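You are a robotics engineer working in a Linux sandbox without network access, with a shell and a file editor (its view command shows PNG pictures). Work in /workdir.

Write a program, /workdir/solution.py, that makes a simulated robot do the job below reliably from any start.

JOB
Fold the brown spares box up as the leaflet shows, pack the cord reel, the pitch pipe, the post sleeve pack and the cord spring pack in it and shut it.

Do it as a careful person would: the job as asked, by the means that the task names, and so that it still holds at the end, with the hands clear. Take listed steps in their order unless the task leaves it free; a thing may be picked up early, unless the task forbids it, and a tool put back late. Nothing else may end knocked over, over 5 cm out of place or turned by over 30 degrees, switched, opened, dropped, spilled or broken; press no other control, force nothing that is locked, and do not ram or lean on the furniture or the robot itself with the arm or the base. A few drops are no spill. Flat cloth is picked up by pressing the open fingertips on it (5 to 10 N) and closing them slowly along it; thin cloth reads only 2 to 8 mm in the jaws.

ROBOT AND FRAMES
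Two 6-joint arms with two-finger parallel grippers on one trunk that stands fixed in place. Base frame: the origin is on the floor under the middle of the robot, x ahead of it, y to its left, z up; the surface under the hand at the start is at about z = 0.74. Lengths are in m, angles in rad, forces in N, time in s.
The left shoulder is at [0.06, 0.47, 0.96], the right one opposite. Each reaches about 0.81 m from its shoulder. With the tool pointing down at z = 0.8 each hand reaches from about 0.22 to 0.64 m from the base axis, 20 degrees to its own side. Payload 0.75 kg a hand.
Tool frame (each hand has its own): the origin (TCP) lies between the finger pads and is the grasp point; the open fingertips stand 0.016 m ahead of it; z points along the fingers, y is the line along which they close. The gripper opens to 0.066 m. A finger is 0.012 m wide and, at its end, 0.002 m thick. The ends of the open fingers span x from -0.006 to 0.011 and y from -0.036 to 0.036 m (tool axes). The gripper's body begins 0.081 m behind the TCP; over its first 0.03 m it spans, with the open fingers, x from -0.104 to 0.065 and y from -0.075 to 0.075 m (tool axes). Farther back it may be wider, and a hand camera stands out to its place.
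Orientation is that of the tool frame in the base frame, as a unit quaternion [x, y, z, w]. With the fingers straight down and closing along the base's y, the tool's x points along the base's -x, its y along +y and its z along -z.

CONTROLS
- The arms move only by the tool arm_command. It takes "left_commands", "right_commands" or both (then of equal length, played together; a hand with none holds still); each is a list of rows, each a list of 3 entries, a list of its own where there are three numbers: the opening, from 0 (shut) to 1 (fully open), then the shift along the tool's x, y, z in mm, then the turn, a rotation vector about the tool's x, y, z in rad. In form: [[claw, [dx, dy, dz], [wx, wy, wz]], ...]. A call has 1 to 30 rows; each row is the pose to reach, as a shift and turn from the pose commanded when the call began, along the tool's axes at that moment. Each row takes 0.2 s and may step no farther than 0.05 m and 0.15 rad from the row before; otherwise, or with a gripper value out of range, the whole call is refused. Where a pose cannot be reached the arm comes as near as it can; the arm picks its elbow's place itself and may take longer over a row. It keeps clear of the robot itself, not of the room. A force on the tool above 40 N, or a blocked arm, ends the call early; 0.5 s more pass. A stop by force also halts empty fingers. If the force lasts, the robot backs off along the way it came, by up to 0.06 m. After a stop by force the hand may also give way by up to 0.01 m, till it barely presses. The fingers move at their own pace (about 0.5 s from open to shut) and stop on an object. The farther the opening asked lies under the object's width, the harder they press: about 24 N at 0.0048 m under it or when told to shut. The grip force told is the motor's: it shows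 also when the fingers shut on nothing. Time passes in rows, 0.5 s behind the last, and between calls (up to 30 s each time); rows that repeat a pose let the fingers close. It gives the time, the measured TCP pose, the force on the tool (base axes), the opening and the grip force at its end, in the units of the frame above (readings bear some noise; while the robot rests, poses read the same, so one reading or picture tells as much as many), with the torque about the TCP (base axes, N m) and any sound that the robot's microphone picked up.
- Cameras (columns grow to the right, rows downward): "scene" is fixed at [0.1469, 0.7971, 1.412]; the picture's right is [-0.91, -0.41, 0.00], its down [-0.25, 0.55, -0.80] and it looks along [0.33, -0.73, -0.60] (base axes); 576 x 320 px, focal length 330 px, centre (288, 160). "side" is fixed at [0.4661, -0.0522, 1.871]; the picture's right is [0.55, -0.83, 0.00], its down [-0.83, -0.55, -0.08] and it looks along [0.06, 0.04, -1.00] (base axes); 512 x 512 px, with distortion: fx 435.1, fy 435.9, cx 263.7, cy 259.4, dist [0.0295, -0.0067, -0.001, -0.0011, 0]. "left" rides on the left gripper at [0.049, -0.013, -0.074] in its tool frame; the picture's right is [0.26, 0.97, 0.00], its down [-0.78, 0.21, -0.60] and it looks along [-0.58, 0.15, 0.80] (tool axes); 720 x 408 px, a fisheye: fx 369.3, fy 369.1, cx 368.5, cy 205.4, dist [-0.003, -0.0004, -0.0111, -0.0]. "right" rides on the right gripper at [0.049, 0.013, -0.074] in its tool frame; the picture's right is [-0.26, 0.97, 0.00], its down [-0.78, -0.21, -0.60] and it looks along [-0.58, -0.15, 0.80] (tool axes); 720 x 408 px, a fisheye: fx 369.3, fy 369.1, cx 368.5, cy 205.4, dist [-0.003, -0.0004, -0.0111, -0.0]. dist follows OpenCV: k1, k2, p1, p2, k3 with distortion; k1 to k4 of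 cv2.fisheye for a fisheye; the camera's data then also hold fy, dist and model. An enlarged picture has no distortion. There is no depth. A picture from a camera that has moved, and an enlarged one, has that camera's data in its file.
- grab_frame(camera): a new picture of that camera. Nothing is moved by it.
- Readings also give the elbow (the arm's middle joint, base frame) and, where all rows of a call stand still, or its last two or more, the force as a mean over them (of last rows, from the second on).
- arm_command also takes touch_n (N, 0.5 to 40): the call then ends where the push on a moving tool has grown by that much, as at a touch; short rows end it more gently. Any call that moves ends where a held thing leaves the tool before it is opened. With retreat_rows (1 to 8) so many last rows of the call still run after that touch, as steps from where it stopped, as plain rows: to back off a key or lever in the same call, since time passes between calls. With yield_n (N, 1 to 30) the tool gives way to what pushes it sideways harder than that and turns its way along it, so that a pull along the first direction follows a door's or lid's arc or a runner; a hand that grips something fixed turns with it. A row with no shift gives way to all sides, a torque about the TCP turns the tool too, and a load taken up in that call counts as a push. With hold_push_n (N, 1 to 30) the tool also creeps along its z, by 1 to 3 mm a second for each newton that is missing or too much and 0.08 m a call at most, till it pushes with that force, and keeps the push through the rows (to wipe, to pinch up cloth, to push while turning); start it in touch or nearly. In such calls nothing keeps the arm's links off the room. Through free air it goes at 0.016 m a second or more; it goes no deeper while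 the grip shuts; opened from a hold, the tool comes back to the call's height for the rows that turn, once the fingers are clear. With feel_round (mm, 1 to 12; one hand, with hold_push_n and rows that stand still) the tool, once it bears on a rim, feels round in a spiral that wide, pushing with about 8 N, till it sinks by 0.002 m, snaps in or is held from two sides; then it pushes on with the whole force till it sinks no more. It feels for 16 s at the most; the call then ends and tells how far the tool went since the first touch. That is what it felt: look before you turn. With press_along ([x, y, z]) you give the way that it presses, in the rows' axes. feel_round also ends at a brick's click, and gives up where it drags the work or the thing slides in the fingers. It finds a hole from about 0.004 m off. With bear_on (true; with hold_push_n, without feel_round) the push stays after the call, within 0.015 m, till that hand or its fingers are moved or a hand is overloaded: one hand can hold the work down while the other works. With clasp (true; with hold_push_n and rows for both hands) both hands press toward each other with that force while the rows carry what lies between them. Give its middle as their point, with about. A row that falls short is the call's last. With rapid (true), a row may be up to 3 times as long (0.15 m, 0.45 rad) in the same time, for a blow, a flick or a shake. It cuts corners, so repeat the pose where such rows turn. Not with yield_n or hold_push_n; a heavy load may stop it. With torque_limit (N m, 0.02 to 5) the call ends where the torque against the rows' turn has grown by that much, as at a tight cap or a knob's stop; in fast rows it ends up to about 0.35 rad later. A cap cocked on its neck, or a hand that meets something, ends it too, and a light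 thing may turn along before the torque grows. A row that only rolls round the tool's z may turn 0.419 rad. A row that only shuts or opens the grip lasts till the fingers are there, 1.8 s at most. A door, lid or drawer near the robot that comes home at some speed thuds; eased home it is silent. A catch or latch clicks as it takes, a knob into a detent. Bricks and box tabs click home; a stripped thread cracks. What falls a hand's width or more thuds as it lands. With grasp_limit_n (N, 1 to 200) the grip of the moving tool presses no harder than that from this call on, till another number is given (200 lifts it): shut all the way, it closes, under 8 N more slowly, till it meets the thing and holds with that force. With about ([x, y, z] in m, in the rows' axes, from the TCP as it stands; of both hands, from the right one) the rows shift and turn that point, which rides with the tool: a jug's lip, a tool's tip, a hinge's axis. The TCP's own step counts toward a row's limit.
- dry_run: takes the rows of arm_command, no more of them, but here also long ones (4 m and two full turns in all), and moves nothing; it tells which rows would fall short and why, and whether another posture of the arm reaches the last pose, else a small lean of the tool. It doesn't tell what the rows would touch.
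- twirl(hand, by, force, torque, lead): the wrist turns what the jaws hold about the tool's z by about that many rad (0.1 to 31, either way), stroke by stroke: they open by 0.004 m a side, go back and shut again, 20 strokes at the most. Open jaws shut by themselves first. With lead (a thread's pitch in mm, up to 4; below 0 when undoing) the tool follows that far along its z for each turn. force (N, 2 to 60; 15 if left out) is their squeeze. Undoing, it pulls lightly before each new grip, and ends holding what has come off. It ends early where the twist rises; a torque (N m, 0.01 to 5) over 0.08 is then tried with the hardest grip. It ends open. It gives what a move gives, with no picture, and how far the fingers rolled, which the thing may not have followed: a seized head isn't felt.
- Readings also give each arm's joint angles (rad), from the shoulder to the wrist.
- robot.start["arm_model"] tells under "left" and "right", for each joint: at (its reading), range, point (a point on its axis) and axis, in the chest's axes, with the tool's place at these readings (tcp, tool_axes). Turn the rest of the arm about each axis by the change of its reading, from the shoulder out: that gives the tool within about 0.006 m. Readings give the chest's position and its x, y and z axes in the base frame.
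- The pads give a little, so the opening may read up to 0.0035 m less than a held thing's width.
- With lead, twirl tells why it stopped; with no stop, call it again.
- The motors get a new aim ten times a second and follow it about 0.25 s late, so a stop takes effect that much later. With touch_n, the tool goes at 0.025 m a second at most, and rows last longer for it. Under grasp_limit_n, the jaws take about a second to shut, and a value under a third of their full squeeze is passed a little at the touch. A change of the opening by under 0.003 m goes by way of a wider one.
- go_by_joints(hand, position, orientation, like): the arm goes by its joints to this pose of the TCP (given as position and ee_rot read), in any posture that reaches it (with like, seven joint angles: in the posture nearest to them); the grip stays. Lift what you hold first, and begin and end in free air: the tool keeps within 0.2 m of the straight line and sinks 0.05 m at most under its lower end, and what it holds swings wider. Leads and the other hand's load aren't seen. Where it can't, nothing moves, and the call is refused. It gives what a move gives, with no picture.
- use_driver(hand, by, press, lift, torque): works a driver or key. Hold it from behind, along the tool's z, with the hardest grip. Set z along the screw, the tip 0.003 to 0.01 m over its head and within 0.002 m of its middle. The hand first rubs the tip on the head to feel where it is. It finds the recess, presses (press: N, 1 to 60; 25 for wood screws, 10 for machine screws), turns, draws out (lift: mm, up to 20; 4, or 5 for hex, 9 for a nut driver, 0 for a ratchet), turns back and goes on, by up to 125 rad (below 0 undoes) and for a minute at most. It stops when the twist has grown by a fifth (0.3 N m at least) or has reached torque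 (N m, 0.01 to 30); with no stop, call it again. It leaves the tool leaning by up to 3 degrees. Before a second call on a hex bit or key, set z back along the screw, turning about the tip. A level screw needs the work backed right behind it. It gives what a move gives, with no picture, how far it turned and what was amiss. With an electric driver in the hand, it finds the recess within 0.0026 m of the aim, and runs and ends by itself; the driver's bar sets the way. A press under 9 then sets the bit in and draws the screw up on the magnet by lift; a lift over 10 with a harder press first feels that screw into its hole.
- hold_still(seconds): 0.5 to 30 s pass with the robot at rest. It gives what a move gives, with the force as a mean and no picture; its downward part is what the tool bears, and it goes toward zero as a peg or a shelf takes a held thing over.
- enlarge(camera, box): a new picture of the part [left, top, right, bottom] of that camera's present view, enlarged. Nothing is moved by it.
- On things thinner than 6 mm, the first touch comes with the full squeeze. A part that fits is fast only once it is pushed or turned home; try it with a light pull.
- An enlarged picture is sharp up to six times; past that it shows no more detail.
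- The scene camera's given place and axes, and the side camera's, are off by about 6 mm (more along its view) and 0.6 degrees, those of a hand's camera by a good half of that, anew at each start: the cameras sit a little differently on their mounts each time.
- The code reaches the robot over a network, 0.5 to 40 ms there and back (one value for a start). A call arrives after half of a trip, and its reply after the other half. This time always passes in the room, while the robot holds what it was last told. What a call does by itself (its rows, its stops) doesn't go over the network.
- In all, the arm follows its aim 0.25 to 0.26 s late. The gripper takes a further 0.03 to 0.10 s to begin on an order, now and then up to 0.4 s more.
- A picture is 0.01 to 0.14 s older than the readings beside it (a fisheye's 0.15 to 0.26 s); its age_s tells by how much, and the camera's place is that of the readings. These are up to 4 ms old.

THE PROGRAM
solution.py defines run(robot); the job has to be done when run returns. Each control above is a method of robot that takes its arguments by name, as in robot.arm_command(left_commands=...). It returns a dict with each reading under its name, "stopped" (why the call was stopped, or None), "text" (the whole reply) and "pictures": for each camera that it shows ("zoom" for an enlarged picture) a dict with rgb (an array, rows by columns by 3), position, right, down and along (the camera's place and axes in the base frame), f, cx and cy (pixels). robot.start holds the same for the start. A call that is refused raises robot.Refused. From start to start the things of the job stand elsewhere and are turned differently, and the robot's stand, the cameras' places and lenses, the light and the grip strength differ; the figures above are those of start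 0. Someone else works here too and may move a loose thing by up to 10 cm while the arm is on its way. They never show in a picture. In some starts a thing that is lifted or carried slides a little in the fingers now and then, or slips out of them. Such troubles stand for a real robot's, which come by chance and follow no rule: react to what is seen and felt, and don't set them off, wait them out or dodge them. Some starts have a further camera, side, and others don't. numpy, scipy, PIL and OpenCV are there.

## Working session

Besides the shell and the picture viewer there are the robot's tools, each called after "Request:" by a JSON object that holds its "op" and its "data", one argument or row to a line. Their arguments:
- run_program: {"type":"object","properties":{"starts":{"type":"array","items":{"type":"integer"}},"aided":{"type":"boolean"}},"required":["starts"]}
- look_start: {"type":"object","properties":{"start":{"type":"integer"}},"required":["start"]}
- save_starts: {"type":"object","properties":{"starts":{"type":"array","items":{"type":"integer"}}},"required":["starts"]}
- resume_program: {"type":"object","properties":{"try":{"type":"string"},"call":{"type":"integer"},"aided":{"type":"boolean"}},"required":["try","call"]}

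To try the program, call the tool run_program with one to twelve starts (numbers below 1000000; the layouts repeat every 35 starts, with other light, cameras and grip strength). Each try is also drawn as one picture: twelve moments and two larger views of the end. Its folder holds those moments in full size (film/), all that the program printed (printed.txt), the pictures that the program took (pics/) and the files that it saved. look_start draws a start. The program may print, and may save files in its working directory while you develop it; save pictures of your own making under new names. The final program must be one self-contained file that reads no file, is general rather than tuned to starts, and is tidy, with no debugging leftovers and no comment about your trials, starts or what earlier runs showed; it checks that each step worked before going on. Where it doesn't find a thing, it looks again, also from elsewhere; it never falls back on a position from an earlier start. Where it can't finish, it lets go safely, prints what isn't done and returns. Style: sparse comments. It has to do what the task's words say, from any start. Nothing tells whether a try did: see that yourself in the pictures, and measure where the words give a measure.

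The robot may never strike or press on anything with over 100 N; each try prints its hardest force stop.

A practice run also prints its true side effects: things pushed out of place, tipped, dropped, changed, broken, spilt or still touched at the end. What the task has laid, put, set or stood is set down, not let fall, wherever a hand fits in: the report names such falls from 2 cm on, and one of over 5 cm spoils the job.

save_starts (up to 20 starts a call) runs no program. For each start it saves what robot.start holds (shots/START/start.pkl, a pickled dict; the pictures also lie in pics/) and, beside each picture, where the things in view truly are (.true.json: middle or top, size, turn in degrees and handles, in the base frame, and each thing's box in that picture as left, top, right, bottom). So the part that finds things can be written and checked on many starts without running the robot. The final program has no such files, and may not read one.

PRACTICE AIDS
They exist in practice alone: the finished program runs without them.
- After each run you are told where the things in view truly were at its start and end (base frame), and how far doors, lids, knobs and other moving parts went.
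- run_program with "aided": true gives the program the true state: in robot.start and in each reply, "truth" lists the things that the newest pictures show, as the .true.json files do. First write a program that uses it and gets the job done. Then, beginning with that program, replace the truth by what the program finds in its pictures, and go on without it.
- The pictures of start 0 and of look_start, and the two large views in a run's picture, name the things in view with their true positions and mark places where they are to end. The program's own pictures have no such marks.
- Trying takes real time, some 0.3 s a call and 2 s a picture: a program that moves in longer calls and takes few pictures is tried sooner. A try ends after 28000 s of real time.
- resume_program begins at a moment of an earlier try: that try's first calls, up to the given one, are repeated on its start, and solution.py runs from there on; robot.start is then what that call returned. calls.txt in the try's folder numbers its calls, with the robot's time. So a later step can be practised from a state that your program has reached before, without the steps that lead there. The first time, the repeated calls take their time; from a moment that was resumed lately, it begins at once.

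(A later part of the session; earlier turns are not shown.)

```bash
cd /workdir; wc -l src/*.py; cat src/e_fold.py
```

```text
   73 src/a_base.py
  390 src/b_arm.py
  121 src/c_box.py
  334 src/d_view.py
  523 src/e_fold.py
  144 src/f_pack.py
  286 src/g_job.py
 1871 total
# ---------------------------------------------------------------- folding

def ear_name(side, end):
    return f'{SIDES[side]}_{"back" if end > 0 else "front"}_ear'


def easiest(arm, path, slants=(0,)):
    """Of the ways (sign, slant) to hold the jaws, the one that keeps the arm best off its limits along path(way)."""
    def strain(way):
        joints = [arm.solve(g.p, g.R) for g in path(way)]
        if any(q is None for q in joints) or np.abs(np.diff(joints, axis=0)).max(initial=0) > 1.6:
            return 9
        room = min(np.minimum(joints - Q_LOW, Q_HIGH - joints).min(), *(15 * off_platform(arm.body(q)) - 0.21 for q in joints))
        return 0.3 * abs(way[1] - slants[0]) + 0.01 * np.abs(joints).max(0)[5] - min(room, 0.25)
    return min(product((1, -1), slants), key=strain)


def tip_extent(R, way):
    return 0.006 * abs(way @ R[:, 0]) + 0.002 * abs(way @ R[:, 1])


def touching_with(R, way, p):
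    """Where the tip is when its corner that is foremost along way is at p."""
    return p - R[:, :2] @ (np.sign(way @ R[:, :2]) * [0.006, 0.0015])


def standing(p, R):
    """Where the tip is when its lowest corner is at p."""
    return p + Z * tip_extent(R, Z)


def reaching(arm, points):
    """A nearly upright hand that reaches all the points."""
    way = np.mean(points, 0) - arm.shoulder
    for roll, lean in product((0, 45, -45, 90, -90, 135, -135), sorted(range(-20, 50, 5), key=lambda lean: abs(lean - 11))):
        R = leaning(bearing(way), lean, roll)
        if all(arm.easy(p + Z * up, R) is not None for p in points for up in (0, 0.12)):
            return R
    raise Failed(f'the {arm.name} hand does not reach {points[0].round(3)}')


def pinching(box, panel, spot, way, grip, back):
    """The goal of jaws that lie either side of a panel, drawn back from the spot by so many mm."""
    sign, slant = way
    R = frame(box.way(panel, slant, -1), box.way(panel, 0, 0, sign))
    return Goal(box.on(panel, *spot) - R[:, 2] * back * MM, R, grip)


class Hook:
    """A hand whose fingers close across a crease. Places are those of the outer finger's pad, from the crease."""

    def __init__(self, arm, crease, out, slant, lean, length):
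        self.arm, self.crease, self.out, self.slant = arm, crease, out, slant
        self.roll = {}
        for self.sign in (1, -1):
            self.lean(lean)
            q = arm.solve(self.at(length, 0).p, self.R)
            self.roll[self.sign] = 9 if q is None else abs(q[5])
        self.sign = min(self.roll, key=self.roll.get)
        self.lean(lean)

    def lean(self, degrees):
        self.R = rot(cross(self.out, Z) * -rad(degrees)) @ frame(self.slant - Z, self.out * self.sign)

    def at(self, outward, up, opening=66, force=None):
        pad = standing(self.crease + (self.out * outward + Z * up) * MM, self.R)
        return Goal(pad - self.R[:, 1] * self.sign * opening * MM / 2, self.R, opening / 66, force)

    def measured(self):
        p, R = self.arm.pose
        pad = p + R[:, 1] * self.sign * self.arm.width / 2 - Z * tip_extent(R, Z) - self.crease
        return pad @ self.out / MM, pad[2] / MM


class Folder:
    """The moves that fold the box. Each begins and ends with the hands free."""
    pressed = False

    def __init__(self, robot):
        self.rig, self.box = Rig(robot), None

    @property
    def front(self):
        return self.rig.right if self.box.mirror > 0 else self.rig.left

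    @property
    def back(self):
        return self.rig.left if self.box.mirror > 0 else self.rig.right

    def approach(self, goals, height=0.1):
        """Brings the hands close, then makes sure that the box has stayed where it was."""
        self.rig.travel(goals, height)
        self.rig.settle(*goals)
        if not self.rig.sees(self.box, goals):
            raise Failed('the box has moved')

    def reaches(self, step, placed):
        rig, box = self.rig, self.box
        self.rig, self.box = Rehearsal(rig), placed
        try:
            step()
            return True
        except Failed:
            return False
        finally:
            self.rig, self.box = rig, box

    def drag(self, to):
        """Draws the blank over the table under two fingertips."""
        box, rig = self.box, self.rig
        spots = {self.front: (0, -20), self.back: (0, 240)}
        turns = {a: reaching(a, [box.at(*s, 3), to.at(*s, 3)]) for a, s in spots.items()}

        pull = {a: unit(to.at(*s) - box.at(*s)) * 2.5 for a, s in spots.items()}
        far = max(np.linalg.norm(to.at(*s) - box.at(*s)) for s in spots.values())

        def on(share):
            b = box.changed((to.state - box.state) * share)
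            return {a: [Goal(standing(b.at(*s, 3), turns[a]), force=pull[a] * (share > 0) - Z * 6.5)] for a, s in spots.items()}

        self.approach({a: Goal(box.at(*s, 20), turns[a], 0) for a, s in spots.items()})
        rig.move(on(0), speed=0.05, wait=1)
        self.note('pressed', self.front, None)
        self.note('pressed', self.back)
        for gone in [d for d in (0.006, 0.016, *np.arange(0.035, far, 0.03)) if d < far - 0.004] + [far, far]:
            rig.move(on(gone / far), speed=0.05)
            self.note('dragged', self.front, None)
            self.note('dragged', self.back, None)
            for a in spots:
                pull[a] += np.clip((a.aim[0] - a.pose[0]) * [500, 500, 0], -2.5, 2.5)
        rig.rise(*spots)
        self.box = to

    def hold(self, arm, spot, heading, lean):
        """The goal above the spot where a hand will hold the card down."""
        self.holder, self.spot = arm, self.box.at(*spot, 3)
        return {arm: Goal(self.spot + Z * 0.015, self.box.leaning(heading, lean), 0)}

    def bear(self, force=10, against=0):
        return [Goal(standing(self.spot, self.holder.aim[1]), force=against - Z * force)]

    def start_side(self, side):
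        """Pinches a back ear across its width, one finger in the slit, and turns the side up enough to leave a gap."""
        box, rig, arm = self.box, self.rig, self.back
        hook = Hook(arm, box.at(side * 96.5, 109), box.along(side, 0), box.along(0, -0.45 - 0.25 * side), 6.5, 50)
        self.approach({arm: hook.at(56.5, 12, 52), **self.hold(self.front, (side * 55, -45), 90, 35)})
        rig.move({arm: [hook.at(56.5, 0, 45.8, -Z)], self.holder: self.bear(0) + self.bear(9)}, speed=0.03, wait=1, grasp_limit_n=30)
        self.note('down', arm, None)
        rig.move({arm: [hook.at(48, 0, 45.8, -Z - hook.out * 5)]}, speed=0.03, wait=1)
        self.note('edge', arm, None)
        hook.lean(-1)
        rig.move({arm: [hook.at(48.5, 0, 45.8, -Z * 3 - hook.out * 2)]}, speed=0.03, wait=1)
        self.note('level', arm, None)
        hook.lean(0)
        held = hook.at(48.8, 0, 45.6)
        rig.go(arm, held.p, held.R, 39 / 66, -Z * 2, wait=3)
        self.note('shut', arm, None)
        if not rig.holds(arm, 42, 48):
            rig.go(arm, grip=48.5 / 66, force=0 * Z, wait=2, grasp_limit_n=200)
            raise Failed('the finger did not find the slit')

        def rolled(degrees, opening):
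            at, turn = box.at(side * 96.5, 0, 1.5), rot(cross(hook.out, Z) * rad(degrees))
            return Goal(at + turn @ (held.p - at), turn @ held.R, opening / 66, 0 * Z)

        rig.move({arm: [rolled(5, 39)]}, speed=0.02)
        rig.move({arm: [rolled(17, 39), rolled(29, 39)]}, speed=0.05, wait=5)
        self.note('rolled', arm)
        rig.move({arm: [rolled(20, 39), rolled(11, 39)]}, speed=0.06)
        rig.move({arm: [rolled(11, 48.5)]}, wait=2, grasp_limit_n=200)
        rig.go(arm, arm.aim[0] + Z * 0.015, speed=0.05)
        rig.rise(*rig.arms)
        self.box = box.bent(**{SIDES[side] + '_side': 8})

    def fold_side(self, side):
        """Hooks a side that stands a little off the table and lays it over, while the other hand holds the card down."""
        box, rig, name, length = self.box, self.rig, SIDES[side] + '_side', 50.8
        if side > 0:
            arm, y, slant, holding = self.front, -55, 0.5, self.hold(self.back, (-30, 0), -90, 40)
        else:
            arm, y, slant, holding = self.back, 25, -0.2, self.hold(self.front, (40, -40), 90, 40)
        top, force, seconds = (160, 7, 6) if box[name] < 60 else (166, 10, 9)
        hook = Hook(arm, box.at(side * 96.5, y), box.along(side, 0), box.along(0, slant), 10, length)
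        self.approach({arm: hook.at(length + 7, 20), **holding})

        def behind(angle, r, force):
            c, s = np.cos(rad(angle)), np.sin(rad(angle))
            return hook.at(r * c + 1.5 * s, r * s + 1.5 - 1.5 * c, force=force * (Z * c - hook.out * s))

        push = -hook.out * 5
        path = [hook.at(length + 7, 1.5), hook.at(length - 1, 1.5, force=push)]
        rig.move({arm: path, self.holder: self.bear(0) + self.bear(13, -push / 2)}, speed=0.04)
        path = [hook.at(length * np.cos(rad(a)) - 1, length * np.sin(rad(a)) - low, force=push + Z) for a, low in ((20, 7), (35, 8), (50, 10))]
        rig.move({arm: path}, speed=0.04)
        self.note('50', arm)
        path = [behind(angle, length - 12, 4) for angle in range(70, top, 15)] + [behind(top, length - 12, force)]
        rig.move({arm: path, self.holder: self.bear(13, -push / 2) * 4 + self.bear(10)}, speed=0.06, wait=int(seconds * 5))
        self.note('top', arm)
        rig.move({arm: [behind(angle, length - 10, 0) for angle in (140, 120, 100, 75)]}, speed=0.1)
        rig.rise(*rig.arms)
        self.box = box.bent(**{name: 88})

    def fold_ear(self, side, end):
        """Turns an ear round its corner and pinches it towards its wall. Left short of square, it would jam the end wall."""
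        box, rig = self.box, self.rig
        arm, name = self.back if end > 0 else self.front, ear_name(side, end)
        holding = self.hold(self.front, (0, -15), 90, 22) if end > 0 else self.hold(self.back, (0, 45), -90, 38)
        hook = Hook(arm, box.at(side * 96.5, end * 83.3), box.along(side, 0), box.along(0, -end * (0.65 + 0.15 * end)), 0, 0)

        def goals(*places):
            path = [hook.at(outer, 10 if opening == 66 else 13, opening) for outer, _, opening in places]
            return [Goal(g.p + box.along(0, end * place[1]) * MM, g.R, g.grip) for g, place in zip(path, places)]

        fresh, start = box[name] < 60, min(44, 33 - 36 * np.tan(rad(box[name])))
        self.approach({arm: goals((start, 36, 66) if fresh else (8, 62, 50))[0], **holding})
        rig.move({self.holder: self.bear(0) + self.bear(11)}, speed=0.05)
        if fresh:
            rig.move({arm: goals((min(0, start), 42, 66), (-25, 36, 66), (-40, 18, 66), (-42, -7, 66))}, speed=0.06, wait=2)
            self.note('105', arm)
            rig.move({arm: goals((-40, 62, 66), (8, 62, 50))}, speed=0.1)
            self.note('back', arm)
        rig.move({arm: goals((8, 0, 48), (6, -15, 40), (4, -28, 32), (2, -36, 19.5 - 1.5 * end if fresh else 15))}, speed=0.06, wait=26)
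        self.note('pinch', arm)
        rig.move({arm: goals((5, -25, 36), (8, 0, 48), (8, 30, 48))}, speed=0.1)
        rig.rise(*rig.arms)
        self.box = box.bent(**{name: 92})

    def roll_front(self, x=55):
        """Lifts the tray by a side to get under the front panel, then raises it and rolls the inner wall over the ears."""
        box, rig, arm = self.box, self.rig, self.front
        hook = Hook(arm, box.at(x, -86.6), box.along(0, -1), 0 * Z, 45, 107)
        wall = Hook(self.back, box.at(96.5, 35), box.along(1, 0), box.along(0, -0.8), 0, 0)

        def way(degrees):
            return A([np.cos(rad(degrees)), np.sin(rad(degrees))])

        def inner(wall, top, roll, s):
            return A([0, 1.5]) + 50.9 * way(wall) + 6.8 * way(wall + top) + s * way(wall + roll) + 1.5 * way(wall + roll - 90)

        def behind(wall, top, roll, opening):
            tip = inner(wall, top, roll, 49) - 12 * way(max(wall + roll, 66))
            return hook.at(*(tip - opening * way(135)), opening)

        def astride(top, roll, lean, s):
            tip, across = inner(90, top, roll, s), way(-lean)
            corner = A([1.5, 53.5]) - tip
            opening = max((1.5 - tip[0]) / across[0], corner @ across - 0.08 * corner @ way(90 - lean))
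            hook.lean(lean)
            return hook.at(*(tip + across * opening), opening, -Z * 3)

        self.approach({arm: hook.at(122, 12, 0), self.back: wall.at(15, 28, 30)})
        rig.move({self.back: [wall.at(1.5, 28, 0)]}, wait=3)
        rig.move({self.back: [wall.at(1.5, 62, 0)]}, speed=0.05, wait=1)
        rig.move({arm: [hook.at(116, 7, 0), hook.at(100, 7, 0)]}, speed=0.05)
        self.note('under', arm)
        rig.move({arm: [behind(13, 4, 6, 0), behind(20, 6, 10, 0)], self.back: [wall.at(1.5, 40, 0), wall.at(1.5, 28, 0, -Z * 4)]}, speed=0.04)
        rig.move({arm: [behind(34, 9, 16, 0), behind(50, 10, 17, 0), behind(70, 10, 17, 20), behind(90, 10, 17, 40)]}, speed=0.05)
        self.note(17, arm)
        rig.move({arm: [behind(90, 35, 45, 52), behind(90, 62, 72, 60)]}, speed=0.05)
        self.note(72, arm)
        for top, roll, lean, s in (85, 96, 32, 40), (96, 120, 18, 43), (96, 140, 5, 45), (96, 155, -2, 46):
            rig.move({arm: [astride(top, roll, lean, s)]}, speed=0.05)
            self.note(roll, arm)
        hook.lean(-5)
        rig.move({arm: [hook.at(1.5, 11, 27, 0 * Z)]}, speed=0.05)
        self.squeeze_wall(hook)
        rig.move({arm: [hook.at(8, 14, 24, 0 * Z)], self.back: [wall.at(12, 28, 24, 0 * Z)]}, wait=3)
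        self.note('open', arm)
        rig.rise(*rig.arms)
        self.box = box.bent(**{name: 90 for name in PANELS if 'front' in name or name.endswith(('side', 'top', 'inner_wall'))})

    def squeeze_wall(self, hook):
        """Squeezes the rolled wall and rocks the jaws, which draws the tabs over their slots and down."""
        rig, arm = self.rig, hook.arm
        hook.lean(5)
        rig.move({arm: [Goal(grip=0), Goal(hook.at(1.5, 11, 10).p, hook.R, force=0 * Z)]}, speed=0.03, wait=2)
        self.note('squeezed', arm)
        for _ in range(5):
            if rig.holds(arm, 0, 9.3):
                break
            rig.go(arm, wait=3)
            self.note('more', arm)
        hook.lean(-7)
        rig.move({arm: [Goal(R=hook.R), Goal(force=-Z * 6)]}, speed=0.03, wait=2)
        self.note('rocked', arm)

    def press_tabs(self):
        box, rig, arm = self.box, self.rig, self.front
        top = box.at(0, -81, 54)
        along = Hook(arm, top, box.along(1, 0), 0 * Z, 0, 0)
        self.approach({arm: Goal(top + Z * 0.012, along.R, 0.6)})
        rig.move({arm: [Goal(top, force=-Z * 13)]}, speed=0.04, wait=6)
        self.note('press', arm)
        rig.rise(arm)
        self.pressed = rig.clicks > 1
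        if not self.pressed:
            across = Hook(arm, box.at(45, -86.6), box.along(0, -1), 0 * Z, 0, 0)
            self.approach({arm: across.at(12, 13, 34)})
            self.squeeze_wall(across)
            rig.move({arm: [across.at(8, 14, 24, 0 * Z)]}, wait=3)
            rig.rise(arm)

    def side_grasp(self, box, sign, force=0):
        R = frame(box.way('base', 0, 0.5, -1), box.way('base', sign, 0))
        return Goal(box.on('base', 96.5, -36, 28.5), R, 0, -Z * force)

    def take_side(self, later=(), sign=0):
        """The front hand takes the far side between its jaws, pointing to the lid, and bears down on it."""
        rig, arm = self.rig, self.front
        sign = sign or easiest(arm, lambda way: [self.side_grasp(b, way[0]) for b in (self.box, *later)])[0]
        grasp = self.side_grasp(self.box, sign)
        self.approach({arm: Goal(grasp.p, grasp.R, 0.55)})
        rig.move({arm: [grasp]}, wait=3)
        self.note('side taken', arm)
        if not rig.holds(arm, 1, 6):
            raise Failed('the side is not between the jaws')
        rig.go(arm, force=-Z * 5, speed=0.05)
        return sign

    def leave_side(self):
        self.rig.go(self.front, force=0 * Z, speed=0.05)
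        self.rig.go(self.front, grip=0.45, wait=3)
        self.rig.rise(self.front)

    def slide(self, to):
        """Moves the tray over the table by its far side."""
        way = [self.box.changed((to.state - self.box.state) * share) for share in np.linspace(0, 1, 7)]
        sign = self.take_side(way)
        self.rig.move({self.front: [self.side_grasp(b, sign) for b in way]}, speed=0.08, wait=1, carrying=True)
        self.box = to
        self.leave_side()

    def raise_lid(self):
        """Draws lid and back wall up by the flap and holds them till their creases have set. The tray is tipped to free a flat lid."""
        box, rig, arm = self.box, self.rig, self.back
        wall, lid, flap = (box[name] for name in LID_PARTS[:3])
        first = box.bent(base=np.clip(18 - 1.2 * wall - lid, 0, 18), flap=max(flap, 42 - wall - lid))
        if flap > 30:
            stages = [(0, max(wall, 50), max(lid, 22), 38), (0, 70, 26, 20)]
        else:
            stages = [(9, 0, 15, 28), (0, 3, 25, 12), (0, 20, 32, -4), (0, 42, 35, -18), (0, 64, 37, -32), (0, 86, 38, -45)]
        shapes = [box.bent(base=t, back_wall=w, lid=l, flap=f) for t, w, l, f in stages if w + l > wall + lid]
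        rest = box.bent(back_wall=45, lid=19, flap=flap - 10 if flap > 30 else -22)
        spot, slip = A([50 if first['base'] else -30, 322]), A([0, 0.12 * (first['flap'] - flap)])

        def holding(b, way, grip=0, back=0):
            return pinching(b, 'flap', spot + slip * (b is not first), way, grip, back)

        def side(b, force=0):
            return self.side_grasp(b, held, force)

        held = self.take_side(sign=box.mirror)
        way = easiest(arm, lambda way: [holding(first, way, back=60)] + [holding(b, way) for b in [first] + shapes], (0.27, 0.1, 0.45))
        ready = holding(first, way, 0.9, 60)
        over = first.on('flap', *spot) - first.bent(flap=flap).on('flap', *spot)
        rig.swing({arm: Goal(ready.p + Z * 0.1, ready.R, 0.9)})
        if first['base']:
            rig.move({self.front: [side(box.bent(base=first['base'] * share)) for share in (0.5, 1)]}, speed=0.06, carrying=True)
        rig.move({arm: [Goal(ready.p - over), Goal(holding(first, way).p - over)]})
        self.note('before', arm, pic=True)
        rig.move({arm: [Goal(grip=0.3), holding(first, way)]}, speed=0.03, wait=3)
        self.note('pinched', arm, pic=True)
        if not rig.holds(arm, 1, 12):
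            raise Failed('the flap is not between the jaws')
        for b in shapes:
            rig.move({arm: [holding(b, way)], self.front: [side(b, 0 if b['base'] else 6)]}, speed=0.08)
            self.note(f'{b["back_wall"]}', arm, pic=True)
        rig.go(arm, wait=35)
        self.note('held', arm, pic=True)
        rig.move({arm: [holding(b, way) for b in shapes[-2::-1] if b['back_wall'] > 55] + [holding(rest, way)]}, speed=0.1)
        rig.move({arm: [Goal(grip=0.6)]}, wait=2)
        rig.move({arm: [holding(rest, way, 0.6, 45)]})
        self.note('free', arm, pic=True)
        self.box = rest
        rig.rise(arm, height=0.28)
        self.leave_side()

    def bend(self, panel, spot, slants, stages, seconds, rest, away, slack=0):
        """Pinches a panel of the raised lid and turns it about its crease through the stages (hinge angles)."""
        box, rig, arm = self.box, self.rig, self.back

        def holding(b, way, grip=0, back=0):
            return pinching(b, panel, spot, way, grip, back)

        def coming(way):
            ready = holding(box, way, 1, 75)
            return [Goal(ready.p + box.along(0, 0.045, 0.05), ready.R, 1), ready, holding(box, way, 1)]

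        shapes = [box.bent(**stage) for stage in stages if stage[panel] > box[panel] + 5]
        way = easiest(arm, lambda way: coming(way) + [holding(b, way) for b in shapes], slants)
        rig.swing({arm: coming(way)[0]})
        rig.move({arm: coming(way)[1:]})
        self.note('before', arm, shape=box)
        rig.move({arm: [Goal(grip=0)]}, wait=4)
        self.note('pinched', arm)
        if not rig.holds(arm, 1, 12):
            raise Failed('the card is not between the jaws')
        rig.move({arm: [holding(b, way) for b in shapes]}, speed=0.08, wait=int(seconds * 5))
        self.note('bent', arm, pic=True, shape=shapes[-1])
        self.box = box.bent(**{panel: rest})
        back = [holding(b, way) for b in shapes[-2::-1] if b[panel] > rest + 10]
        rig.move({arm: back + [holding(self.box.bent(lid=box['lid'] - slack), way)]}, speed=0.1)
        rig.move({arm: [Goal(grip=0.5)]}, wait=2)
        rig.move({arm: [Goal(holding(self.box, way, back=back_off).p) for back_off in (0, away)]})
        self.note('free', arm, shape=self.box)

    def bend_wing(self, side):
        """Turns a wing in and then pinches it against the lid. Left short of square, it would land on the side."""
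        rig, arm, wing = self.rig, self.back, SIDES[side] + '_wing'
        fresh = self.box[wing] < 72
        self.take_side()
        if fresh:
            stages = [{wing: angle} for angle in (25, 50, 75, 95, 115, 135, 151)]
            self.bend(wing, (side * 125, 263), -side * A([0.5, 0.35, 0.65, 0.25]), stages, 4, 94, 60)
            rig.go(arm, arm.aim[0] + self.box.way('lid', 0, 1) * 0.05)

        def astride(way, angle, loose=0, aside=0, back=0):
            half = rad(180 - angle) / 2
            opening = 62 * np.sin(half) + 3 / np.cos(half) + loose
            spot = side * (99 + aside - 31 * np.cos(half)), 257
            return pinching(self.box.bent(**{wing: -np.degrees(half)}), wing, spot, way, opening / 66, back)

        def coming(way):
            return [astride(way, 90, 16, 40, 100), astride(way, 90, 16, 40), astride(way, 90, 16)]

        def closing(way):
            return [astride(way, angle) for angle in (95, 110, 125, 145, 160, 171 if fresh else 173.5)]

        way = easiest(arm, lambda way: coming(way) + closing(way), -side * A([0.25, 0.1, 0.4, 0]))
        rig.swing({arm: coming(way)[0]})
        rig.move({arm: coming(way)[1:]})
        self.note('beside', arm, pic=True)
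        rig.move({arm: closing(way)}, speed=0.035, wait=35)
        self.note('flat', arm, pic=True)
        leaving = (145, 3), (125, 6), (110, 10), (100, 18), (100, 18, 40), (100, 18, 40, 70)
        rig.move({arm: [astride(way, *stage) for stage in leaving]}, speed=0.1)
        self.box = self.box.bent(**{wing: 96})
        rig.rise(arm, height=0.26)
        self.leave_side()

    def bend_flap(self):
        wall, lid = self.box['back_wall'], self.box['lid']
        drop = max(0, wall + lid - 39)
        stages = [dict(flap=flap, back_wall=wall - drop * share * 0.1, lid=lid - drop * share * 0.9)
                  for flap, share in ((25, 0.14), (50, 0.35), (75, 0.6), (97, 0.8), (118, 1))]
        self.take_side()
        self.bend('flap', (-35, 316), (0.4, 0.5, 0.25, 0.1), stages, 4, 65, 42, 0.7 * drop)
        self.rig.rise(self.back, height=0.28)
        self.leave_side()

    def push_lid(self):
        """Pushes the lid over close to its crease, so that the back wall stands first; the other hand backs the box."""
        box, rig, arm = self.box, self.rig, self.back
        stop = Hook(self.front, box.at(0, -88), box.along(0, -1), 0 * Z, 52, 0)
        push = Hook(arm, box.at(0, 88), box.along(0, 1), 0 * Z, 45, 0)
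        clear = max(150, box.local(box.outlines())[:, 1].max() - 55)

        def pushing(wall, lid, up, force):
            shape = box.bent(back_wall=wall, lid=lid)
            return Goal(shape.on('lid', 0, 137.5 + up, 0), push.R, 0, shape.way('lid', 0, 0, 1) * force)

        rig.swing({arm: push.at(clear + 20, 260, 0)})
        rig.move({arm: [push.at(clear, 100, 0)]})
        self.approach({self.front: stop.at(12, 30, 0), arm: push.at(clear, 19, 0)})
        rig.move({self.front: [stop.at(2, 30, 0)], arm: [push.at(65, 19, 0), push.at(63, 42, 0)]}, speed=0.1)
        self.note('behind', arm, pic=True)
        push.lean(50)
        stages = (52, 32, 17, 1), (68, 37, 17, 2), (85, 41, 17, 3), (90, 45, 18, 4), (90, 54, 25, 4), (90, 62, 34, 3.5)
        rig.move({arm: [pushing(*stage) for stage in stages], self.front: [Goal(force=box.along(0, 0.7 * s[3])) for s in stages]},
                 speed=0.04, wait=2)
        self.note('pushed', arm)
        if rig.lag(arm, box.along(0, -1)) > 0.0095:
            rig.move({arm: [pushing(68, 37, 17, 0), push.at(63, 42, 0), push.at(65, 19, 0), push.at(clear, 19, 0)]}, speed=0.08)
            raise Failed('the lid does not go down between the sides')
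        self.box = box.bent(back_wall=90, lid=62)

    def tuck_flap(self):
        """One jaw takes the lid over while the other turns the flap in; the second hand backs the box."""
        box, rig, arm = self.box, self.rig, self.front
        tuck = Hook(arm, box.at(0, -88), box.along(0, -1), 0 * Z, 15, 0)
        stop = Hook(self.back, box.at(0, 88), box.along(0, 1), 0 * Z, 50, 0)

        def on_lid(lid, behind, lean, opening, force):
            _, y, z = box.local(box.bent(lid=lid).on('lid', 0, 300.5 - behind, 0))
            tuck.lean(lean)
            return tuck.at(opening * np.cos(rad(lean)) - 88 - y, z - opening * np.sin(rad(lean)), opening, force)

        def astride(lid, flap, push=0, down=0):
            lean = max(6, lid - 63)
            across, deep = 37 * np.cos(rad(lean + 90 - lid)), 37 * np.sin(rad(lean + 90 - lid))
            ahead = ((deep - 1.5) * np.cos(rad(flap)) + 1.5) / np.sin(rad(flap))
            return on_lid(lid, across - ahead, lean, 37, box.along(0, push, -down))

        rig.move({arm: [Goal(force=0 * Z), tuck.at(45, 40, 0), tuck.at(40, 170, 37), on_lid(48, 14, 6, 37, 0 * Z)]})
        rig.move({arm: [on_lid(51, 14, 6, 37, 0 * Z)]}, speed=0.06)
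        rig.settle(arm, within=0.002)
        self.note('above', arm, pic=True, shape=box)
        rig.move({arm: [on_lid(60, 15, 6, 37, 0 * Z), astride(69, 55, 0, 0.5)]}, speed=0.06)
        self.note('caught', arm, pic=True)
        rig.move({self.back: [stop.at(-20, 85, 0, 0 * Z), stop.at(14, 62, 0), stop.at(10, 45, 0), stop.at(-1, 45, 0)]}, speed=0.08)
        self.note('backed', self.back)
        for lid, flap, force in (70, 85, 2.5), (70, 106, 4.5), (75, 108, 4.5), (80.5, 104, 4):
            rig.move({arm: [astride(lid, flap, force, 1)], self.back: [Goal(force=box.along(0, -force))]}, speed=0.04)
            self.note(f'{lid} {flap}', arm)
        rig.make_up(arm, -Z)
        self.note('deep', arm, pic=True)
        self.note('stop', self.back)
        down = -arm.force[2]
        rig.move({arm: [astride(80.5, 88, 0, down)], self.back: [Goal(force=0 * Z)]}, speed=0.02)
        self.note('eased', arm, pic=True)
        self.note('stop', self.back)
        rig.move({arm: [on_lid(83, 30, 0, 37, -Z * down)]}, speed=0.03)
        self.note('turned', arm, pic=True)
        rig.move({arm: [on_lid(90.5, 33, -5, 37, -Z * 0.5)]}, speed=0.03)
        rig.make_up(arm, -Z)
        rig.move({arm: [Goal()]}, wait=40)
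        self.note('pressed', arm, pic=True)
        rig.move({arm: [on_lid(80, 33, -5, 37, 0 * Z)], self.back: [stop.at(12, 46, 0)]}, speed=0.04)
        self.note('free', arm, pic=True)
        rig.rise(*rig.arms, height=0.12)
        self.box = box.bent(back_wall=89, lid=91, flap=88)
```

```bash
cd /workdir; cat src/g_job.py; cat solution.py; cat build.sh
```

```text
# ---------------------------------------------------------------- the job

# x, y towards the front wall and turn of the box for each part of the work
FOLDING, BENDING, PACKING = (0.411, 0.028, 1.5), (0.373, -0.014, -7), (0.39, 0, 90)
LIFTING = {1: (0.4, 0.02, 1), -1: (0.419, 0.04, 2.5)}
STANDING = {1: (0.411, 0.05, 3), -1: (0.421, 0.035, 1.5)}
NEARBY = A(sorted(product((0, -1, 1), (0, -1, 1), (0, -1, 1, -2, 2)), key=np.linalg.norm))
PLACING_ERRORS = NEARBY[:7] * [0.005, 0.008, 2]
# x, y, z, heading, lean and roll of the left hand; the right one mirrors it
SURVEY = [(0.30, 0.44, 1.04, 0, -5, 15), (0.27, 0.20, 1.04, 10, 0, 15), (0.36, 0.30, 1.04, 70, -5, 15)]
SIGHTS = [(0.415, 0.17, 1.03, -90, -5, 15), (0.33, 0.16, 0.95, 0, 0, 0), (0.30, 0.17, 0.88, -40, 25, 20),
          (0.45, 0.20, 0.86, -100, 30, -25), (0.40, 0.17, 0.93, -30, 10, 100), (0.36, 0.15, 0.84, -30, 0, -20)]


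def both(rig, x, y, z, heading, lean, roll, middle=0.0):
    return {a: Goal(A([x, middle + y * a.side, z]), leaning(heading * a.side, lean, roll * a.side), 1) for a in rig.arms}


def eye_at(arm, p, heading, lean):
    """The goal that brings a hand's camera to p."""
    R = leaning(heading, lean, 15 * arm.side)
    return Goal(arm.within_reach(p - R @ [0.046, -0.013 * arm.side, -0.09], R), R, 1)


class Job(Packer):
    todo = 'finding the blank'

    def free_height(self):
        return max(0.12, self.box.outlines()[:, 2].max() - TABLE + 0.05) if self.box else 0.12

    def survey(self, higher=0.0):
        """Views of the whole table."""
        rig, views = self.rig, []
        rig.rise(*rig.arms, height=self.free_height())
        for k, (x, y, z, *turn) in enumerate(SURVEY):
            views += rig.look_from(both(rig, x + higher / 2, y, z + higher, *turn))
            if k < 2:
                views.append(rig.overview(GRID[::20, ::20].reshape(-1, 3)))
        return views

    def calibrate(self, views, reaches):
        """Looks at the flat blank from many postures to learn the errors of joints and cameras."""
        rig = self.rig
        for sight in SIGHTS:
            views += rig.look_from(both(rig, *sight, np.clip(0.6 * self.box.at(0, 70)[1], -0.04, 0.04)))
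            if sight[2] == 0.88:
                views.append(rig.overview(self.box.outlines() * 1.2 - self.box.at(0, 70) * 0.2))
        self.box, errors, misses = calibrate(views, roughly(views, self.box), rig.errors, reaches)
        good = len(misses) > 500 and np.median(misses) < 0.8
        if good:
            rig.errors = errors
            for arm in rig.arms:
                arm.correct(errors[arm.name])
                arm.sight = past_fingers([v for v in views if v.arm is arm])
        self.note_cal(views, misses)
        return good

    def find_blank(self):
        for higher in 0, 0.03, -0.04:
            views = self.survey(higher)
            self.box = find_box(views, Box([0, 0, 0]))
            if misfit(views, self.box) < 0.3 and self.calibrate(views, (40, 30, 20, 12, 6, 4)):
                return views
        raise Failed('the blank is not found')

    def find(self, item, views=None):
        for higher in 0, 0.03, -0.04:
            if item.find(views or self.survey(higher)):
                return
            views = None
        raise Failed(f'the {item.name} is not found')

    def sights(self, higher):
        """Where the hands look at the box from."""
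        box, up = self.box, Z * higher
        if abs(box.along(0, 1)[0]) > 0.7:
            return {a: eye_at(a, A([0.33, 0.21 * a.side, 1.13]) + up, -75 * a.side, 0) for a in self.rig.arms}
        ahead, back = bearing(box.along(0, 1)), bearing(box.along(0, -1))
        if self.free_height() > 0.16:
            return {self.front: eye_at(self.front, box.at(0, -175, 390) + up, ahead, 10),
                    self.back: eye_at(self.back, box.at(-150, 110, 420) + up, bearing(box.along(1, 0)), -10)}
        box = box.moved_to(*FOLDING) if abs(box.local(box.moved_to(*FOLDING).at(0, 0))[:2]).max() > 70 else box
        return {self.front: eye_at(self.front, box.at(0, -190, 380) + up, ahead, -5),
                self.back: eye_at(self.back, box.at(0, 210, 380) + up, back, -5)}

    def measure(self, loose=()):
        """Finds the box's place and the angles of the loose creases."""
        rig, views, expected = self.rig, [], self.box
        rig.rise(*rig.arms)
        for again in range(3):
            if again:
                views += self.survey(0.02 * (again - 1))
                self.box = max(self.box, Box(find_box(views, self.box).state, self.box.mirror), key=partial(overlap, views))
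            else:
                views += rig.look_from(self.sights(0))
                views.append(rig.overview(self.box.outlines() * 1.3 - self.box.at(0, 50) * 0.3))
            self.box, misses = exactly(views, roughly(views, self.box, loose), loose)
            for name in loose:
                if name.endswith('_ear') or name.endswith('_side') and self.box[name] > 45:
                    self.box = self.box.bent(**{name: plainest(views, self.box, name, expected[name])})
            self.note_fit(views, loose, misses)
            if misfit(views, self.box) < 0.04 and np.sum(misses < 1.5) > 60:
                return views
        raise Failed('the box is not seen as it should be')

    def attempt(self, what, action, loose=(), place=None):
        """Does a step and looks at the result. Gives the reason if it broke off."""
        reason = None
        if place:
            self.bring(place, action)
        self.todo = what
        try:
            action()
        except Failed as failure:
            reason = failure
            self.note_failed(failure)
            self.rig.let_go(self.free_height())
        expected = self.box.lid_turn
        self.measure(loose)
        if abs(self.box.lid_turn - expected) > 25:
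            self.measure(loose)
        return reason

    def repeat(self, what, action, done, loose=(), place=None, tries=3, mend=None):
        """Attempts a step again while the result falls short; mend comes between the attempts."""
        reason = None
        for k in range(tries):
            if done():
                return
            if k and mend:
                mend()
            reason = self.attempt(what, action, loose, place)
        if not done():
            raise Failed(reason or 'it did not stay as it was put')

    def bring(self, place, step=None):
        """Moves the box to the place, unless the step that comes next is in reach already."""
        shift, spread = (self.slide, [0.012, 0.02, 8]) if self.box['front_wall'] > 60 else (self.drag, [0.004, 0.012, 2])

        def there():
            if step:
                return self.reaches(step, self.box)
            return np.all(np.abs(self.box.pose - self.box.moved_to(*place).pose) < [0.015, 0.02, 0.08])

        def move():
            best, most = self.box.moved_to(*place), 0
            for offset in NEARBY * spread if step else ():
                to, *off = (self.box.moved_to(*(place + offset + error)) for error in PLACING_ERRORS)
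                if self.reaches(step, to) and self.reaches(partial(shift, to), self.box):
                    margin = 1 + sum(self.reaches(step, box) for box in off)
                    if margin > most:
                        best, most = to, margin
                    if margin > len(off):
                        break
            shift(best)
        self.repeat('moving the box into reach', move, there, tries=6)

    def working_room(self):
        """The cells that the blank and the low parts of the hands will pass over."""
        to, mask = self.box.moved_to(*FOLDING), np.zeros(GRID.shape[:2], np.uint8)
        way = [self.box.changed((to.state - self.box.state) * share) for share in np.linspace(0, 1, 12)]
        for box in way + [to.moved_to(*place) for place in (*LIFTING.values(), *STANDING.values(), BENDING)]:
            mask |= painted(cells(box.outlines()), mask.shape)
        for place, *spans in (FOLDING, (35, 80), (-360, 0)), (FOLDING, (-170, 160), (-150, 150)), (BENDING, (5, 60), (0, 395)):
            cv2.fillConvexPoly(mask, cv2.convexHull(cells([to.moved_to(*place).at(*corner) for corner in product(*spans)])), 1)
        return cv2.distanceTransform(1 - mask, cv2.DIST_L2, 5) * CELL

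    def handle(self, item, what, action, done):
        self.todo, reason = what, None
        for _ in range(6):
            if item.p is None:
                self.find(item)
            if done():
                return
            was = item.p
            try:
                action()
            except Failed as failure:
                reason = failure
                self.note_failed(failure)
                self.rig.let_go(0.12)
                item.p = None if item.p is was else item.p
        raise Failed(reason or 'it did not stay where it was put')

    def clear_table(self, views):
        """Sets aside the things that lie in the way, or too far off to be taken from above."""
        for item in self.items:
            self.todo = f'finding the {item.name}'
            self.find(item, views)
        clearance = self.working_room()
        ground = from_above(views, lambda v: v.table, 0.01).astype(np.uint8)
        for item in self.items:
            cv2.circle(ground, cells(item.p).tolist(), 14, 1, -1)
        ground |= clearance == 0
        ground = cv2.morphologyEx(ground, cv2.MORPH_CLOSE, np.ones((3, 3)))
        self.room = (cv2.distanceTransform(ground, cv2.DIST_L2, 5) * CELL > 0.055) & (GRID[..., 0] > 0.28)

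        def clear(item):
            return clearance[tuple(cells(item.p)[::-1])] > item.size[0] / 2 + 0.012 and self.upright(item, 0.55)

        for item in sorted(self.items, key=lambda i: i.p[0]):
            self.handle(item, f'setting the {item.name} aside', partial(self.set_aside, item, self.room & (clearance > 0.06)),
                        partial(clear, item))

    def fold_tray(self):
        for side, name in SIDES.items():
            self.repeat(f'lifting the {name} side', partial(self.start_side, side), lambda: self.box[name + '_side'] > 4,
                        [name + '_side'], LIFTING[side], 5)
        for side, name in SIDES.items():
            self.repeat(f'folding the {name} side up', partial(self.fold_side, side), lambda: self.box[name + '_side'] > 79,
                        [name + '_side', ear_name(side, 1), ear_name(side, -1)], STANDING[side])
        self.fold_ears(-1)
        self.repeat('rolling the front wall over', self.roll_front, lambda: self.box['front_wall'] > 80, ['front_wall'], FOLDING)
        self.repeat('pressing the tabs home', self.press_tabs, lambda: self.pressed, tries=4)
        self.fold_ears(1)

    def fold_ears(self, end):
        for side in SIDES:
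            ear = ear_name(side, end)
            self.repeat(f'folding the {ear.replace("_", " ")} in', partial(self.fold_ear, side, end), lambda: self.box[ear] > 76,
                        [ear], FOLDING)

    def stand_lid(self):
        def standing_up():
            return self.box['back_wall'] > 25 and (self.box.on('lid', 0, 300)[2] > TABLE + 0.152 or self.box.lid_turn > 90)
        self.repeat('raising the back wall and the lid', self.raise_lid, standing_up, LID_PARTS[:3], BENDING, 4)

    def fold_lid(self):
        self.stand_lid()
        for side, name in SIDES.items():
            wing, step = name + '_wing', (f'folding the {name} wing in', partial(self.bend_wing, side))
            self.repeat(*step, lambda: self.box[wing] > 75, LID_PARTS, BENDING)
            if self.box[wing] < 88:
                self.attempt(*step, LID_PARTS, BENDING)
        self.repeat('folding the flap in', self.bend_flap, lambda: self.box['flap'] > 45, LID_PARTS, BENDING)

    def inside(self, item):
        x, y, _ = self.box.local(item.p)
        return abs(x) < 80 and abs(y) < 70

    def pack_one(self, item):
        if not self.upright(item, 0.565):
            away = np.abs(GRID[..., 1] - self.box.pose[1]) > 0.2
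            return self.set_aside(item, self.room & away)
        self.put_in(item)
        if not item.find(self.measure()):
            item.p = None

    def pack(self):
        self.bring(PACKING)
        for item in self.items:
            self.handle(item, f'packing the {item.name}', partial(self.pack_one, item), partial(self.inside, item))
            item.packed = True

    def shut(self):
        def close():
            self.push_lid()
            self.tuck_flap()

        def mend():
            if self.box.lid_turn < 130:
                self.fold_lid()

        self.stand_lid()
        self.repeat('shutting the lid', close, lambda: self.box.lid_turn > 174, LID_PARTS, BENDING, 4, mend)

    def begin(self):
        self.clear_table(self.find_blank())
        self.bring(FOLDING)
        self.todo = 'measuring the blank'
        if not self.calibrate([], (15, 8, 5, 4)):
            raise Failed('its outline is not seen well enough')

    def work(self):
        for part in self.begin, self.fold_tray, self.fold_lid, self.pack, self.shut:
            part()


def run(robot):
    job = Job(robot)
    try:
        job.work()
        print('Done: the box is folded, packed and shut.')
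    except (Failed, robot.Refused) as failure:
        print(f'Not done: {job.todo} and all that follows it ({failure}).')
        job.rig.let_go(job.free_height())
import sys; sys.path.insert(0,'/workdir/dev')
from devlib import *
def first(job):
    job.push_lid(); job.tuck_flap(); job.measure(LID_PARTS); raise Halt()
def run(robot): dev_run(robot,trust=False,pics=True,notes=True,show=LID_PARTS[:3],first=first)
# build.sh: the self-contained program from src
cat src/*.py | grep -v '^ *self\.note\|^ *self\.score = ' > final.py && python3 -m py_compile final.py && python3 -m pyflakes final.py 2>/dev/null; grep -n "note" final.py; wc -l final.py
```

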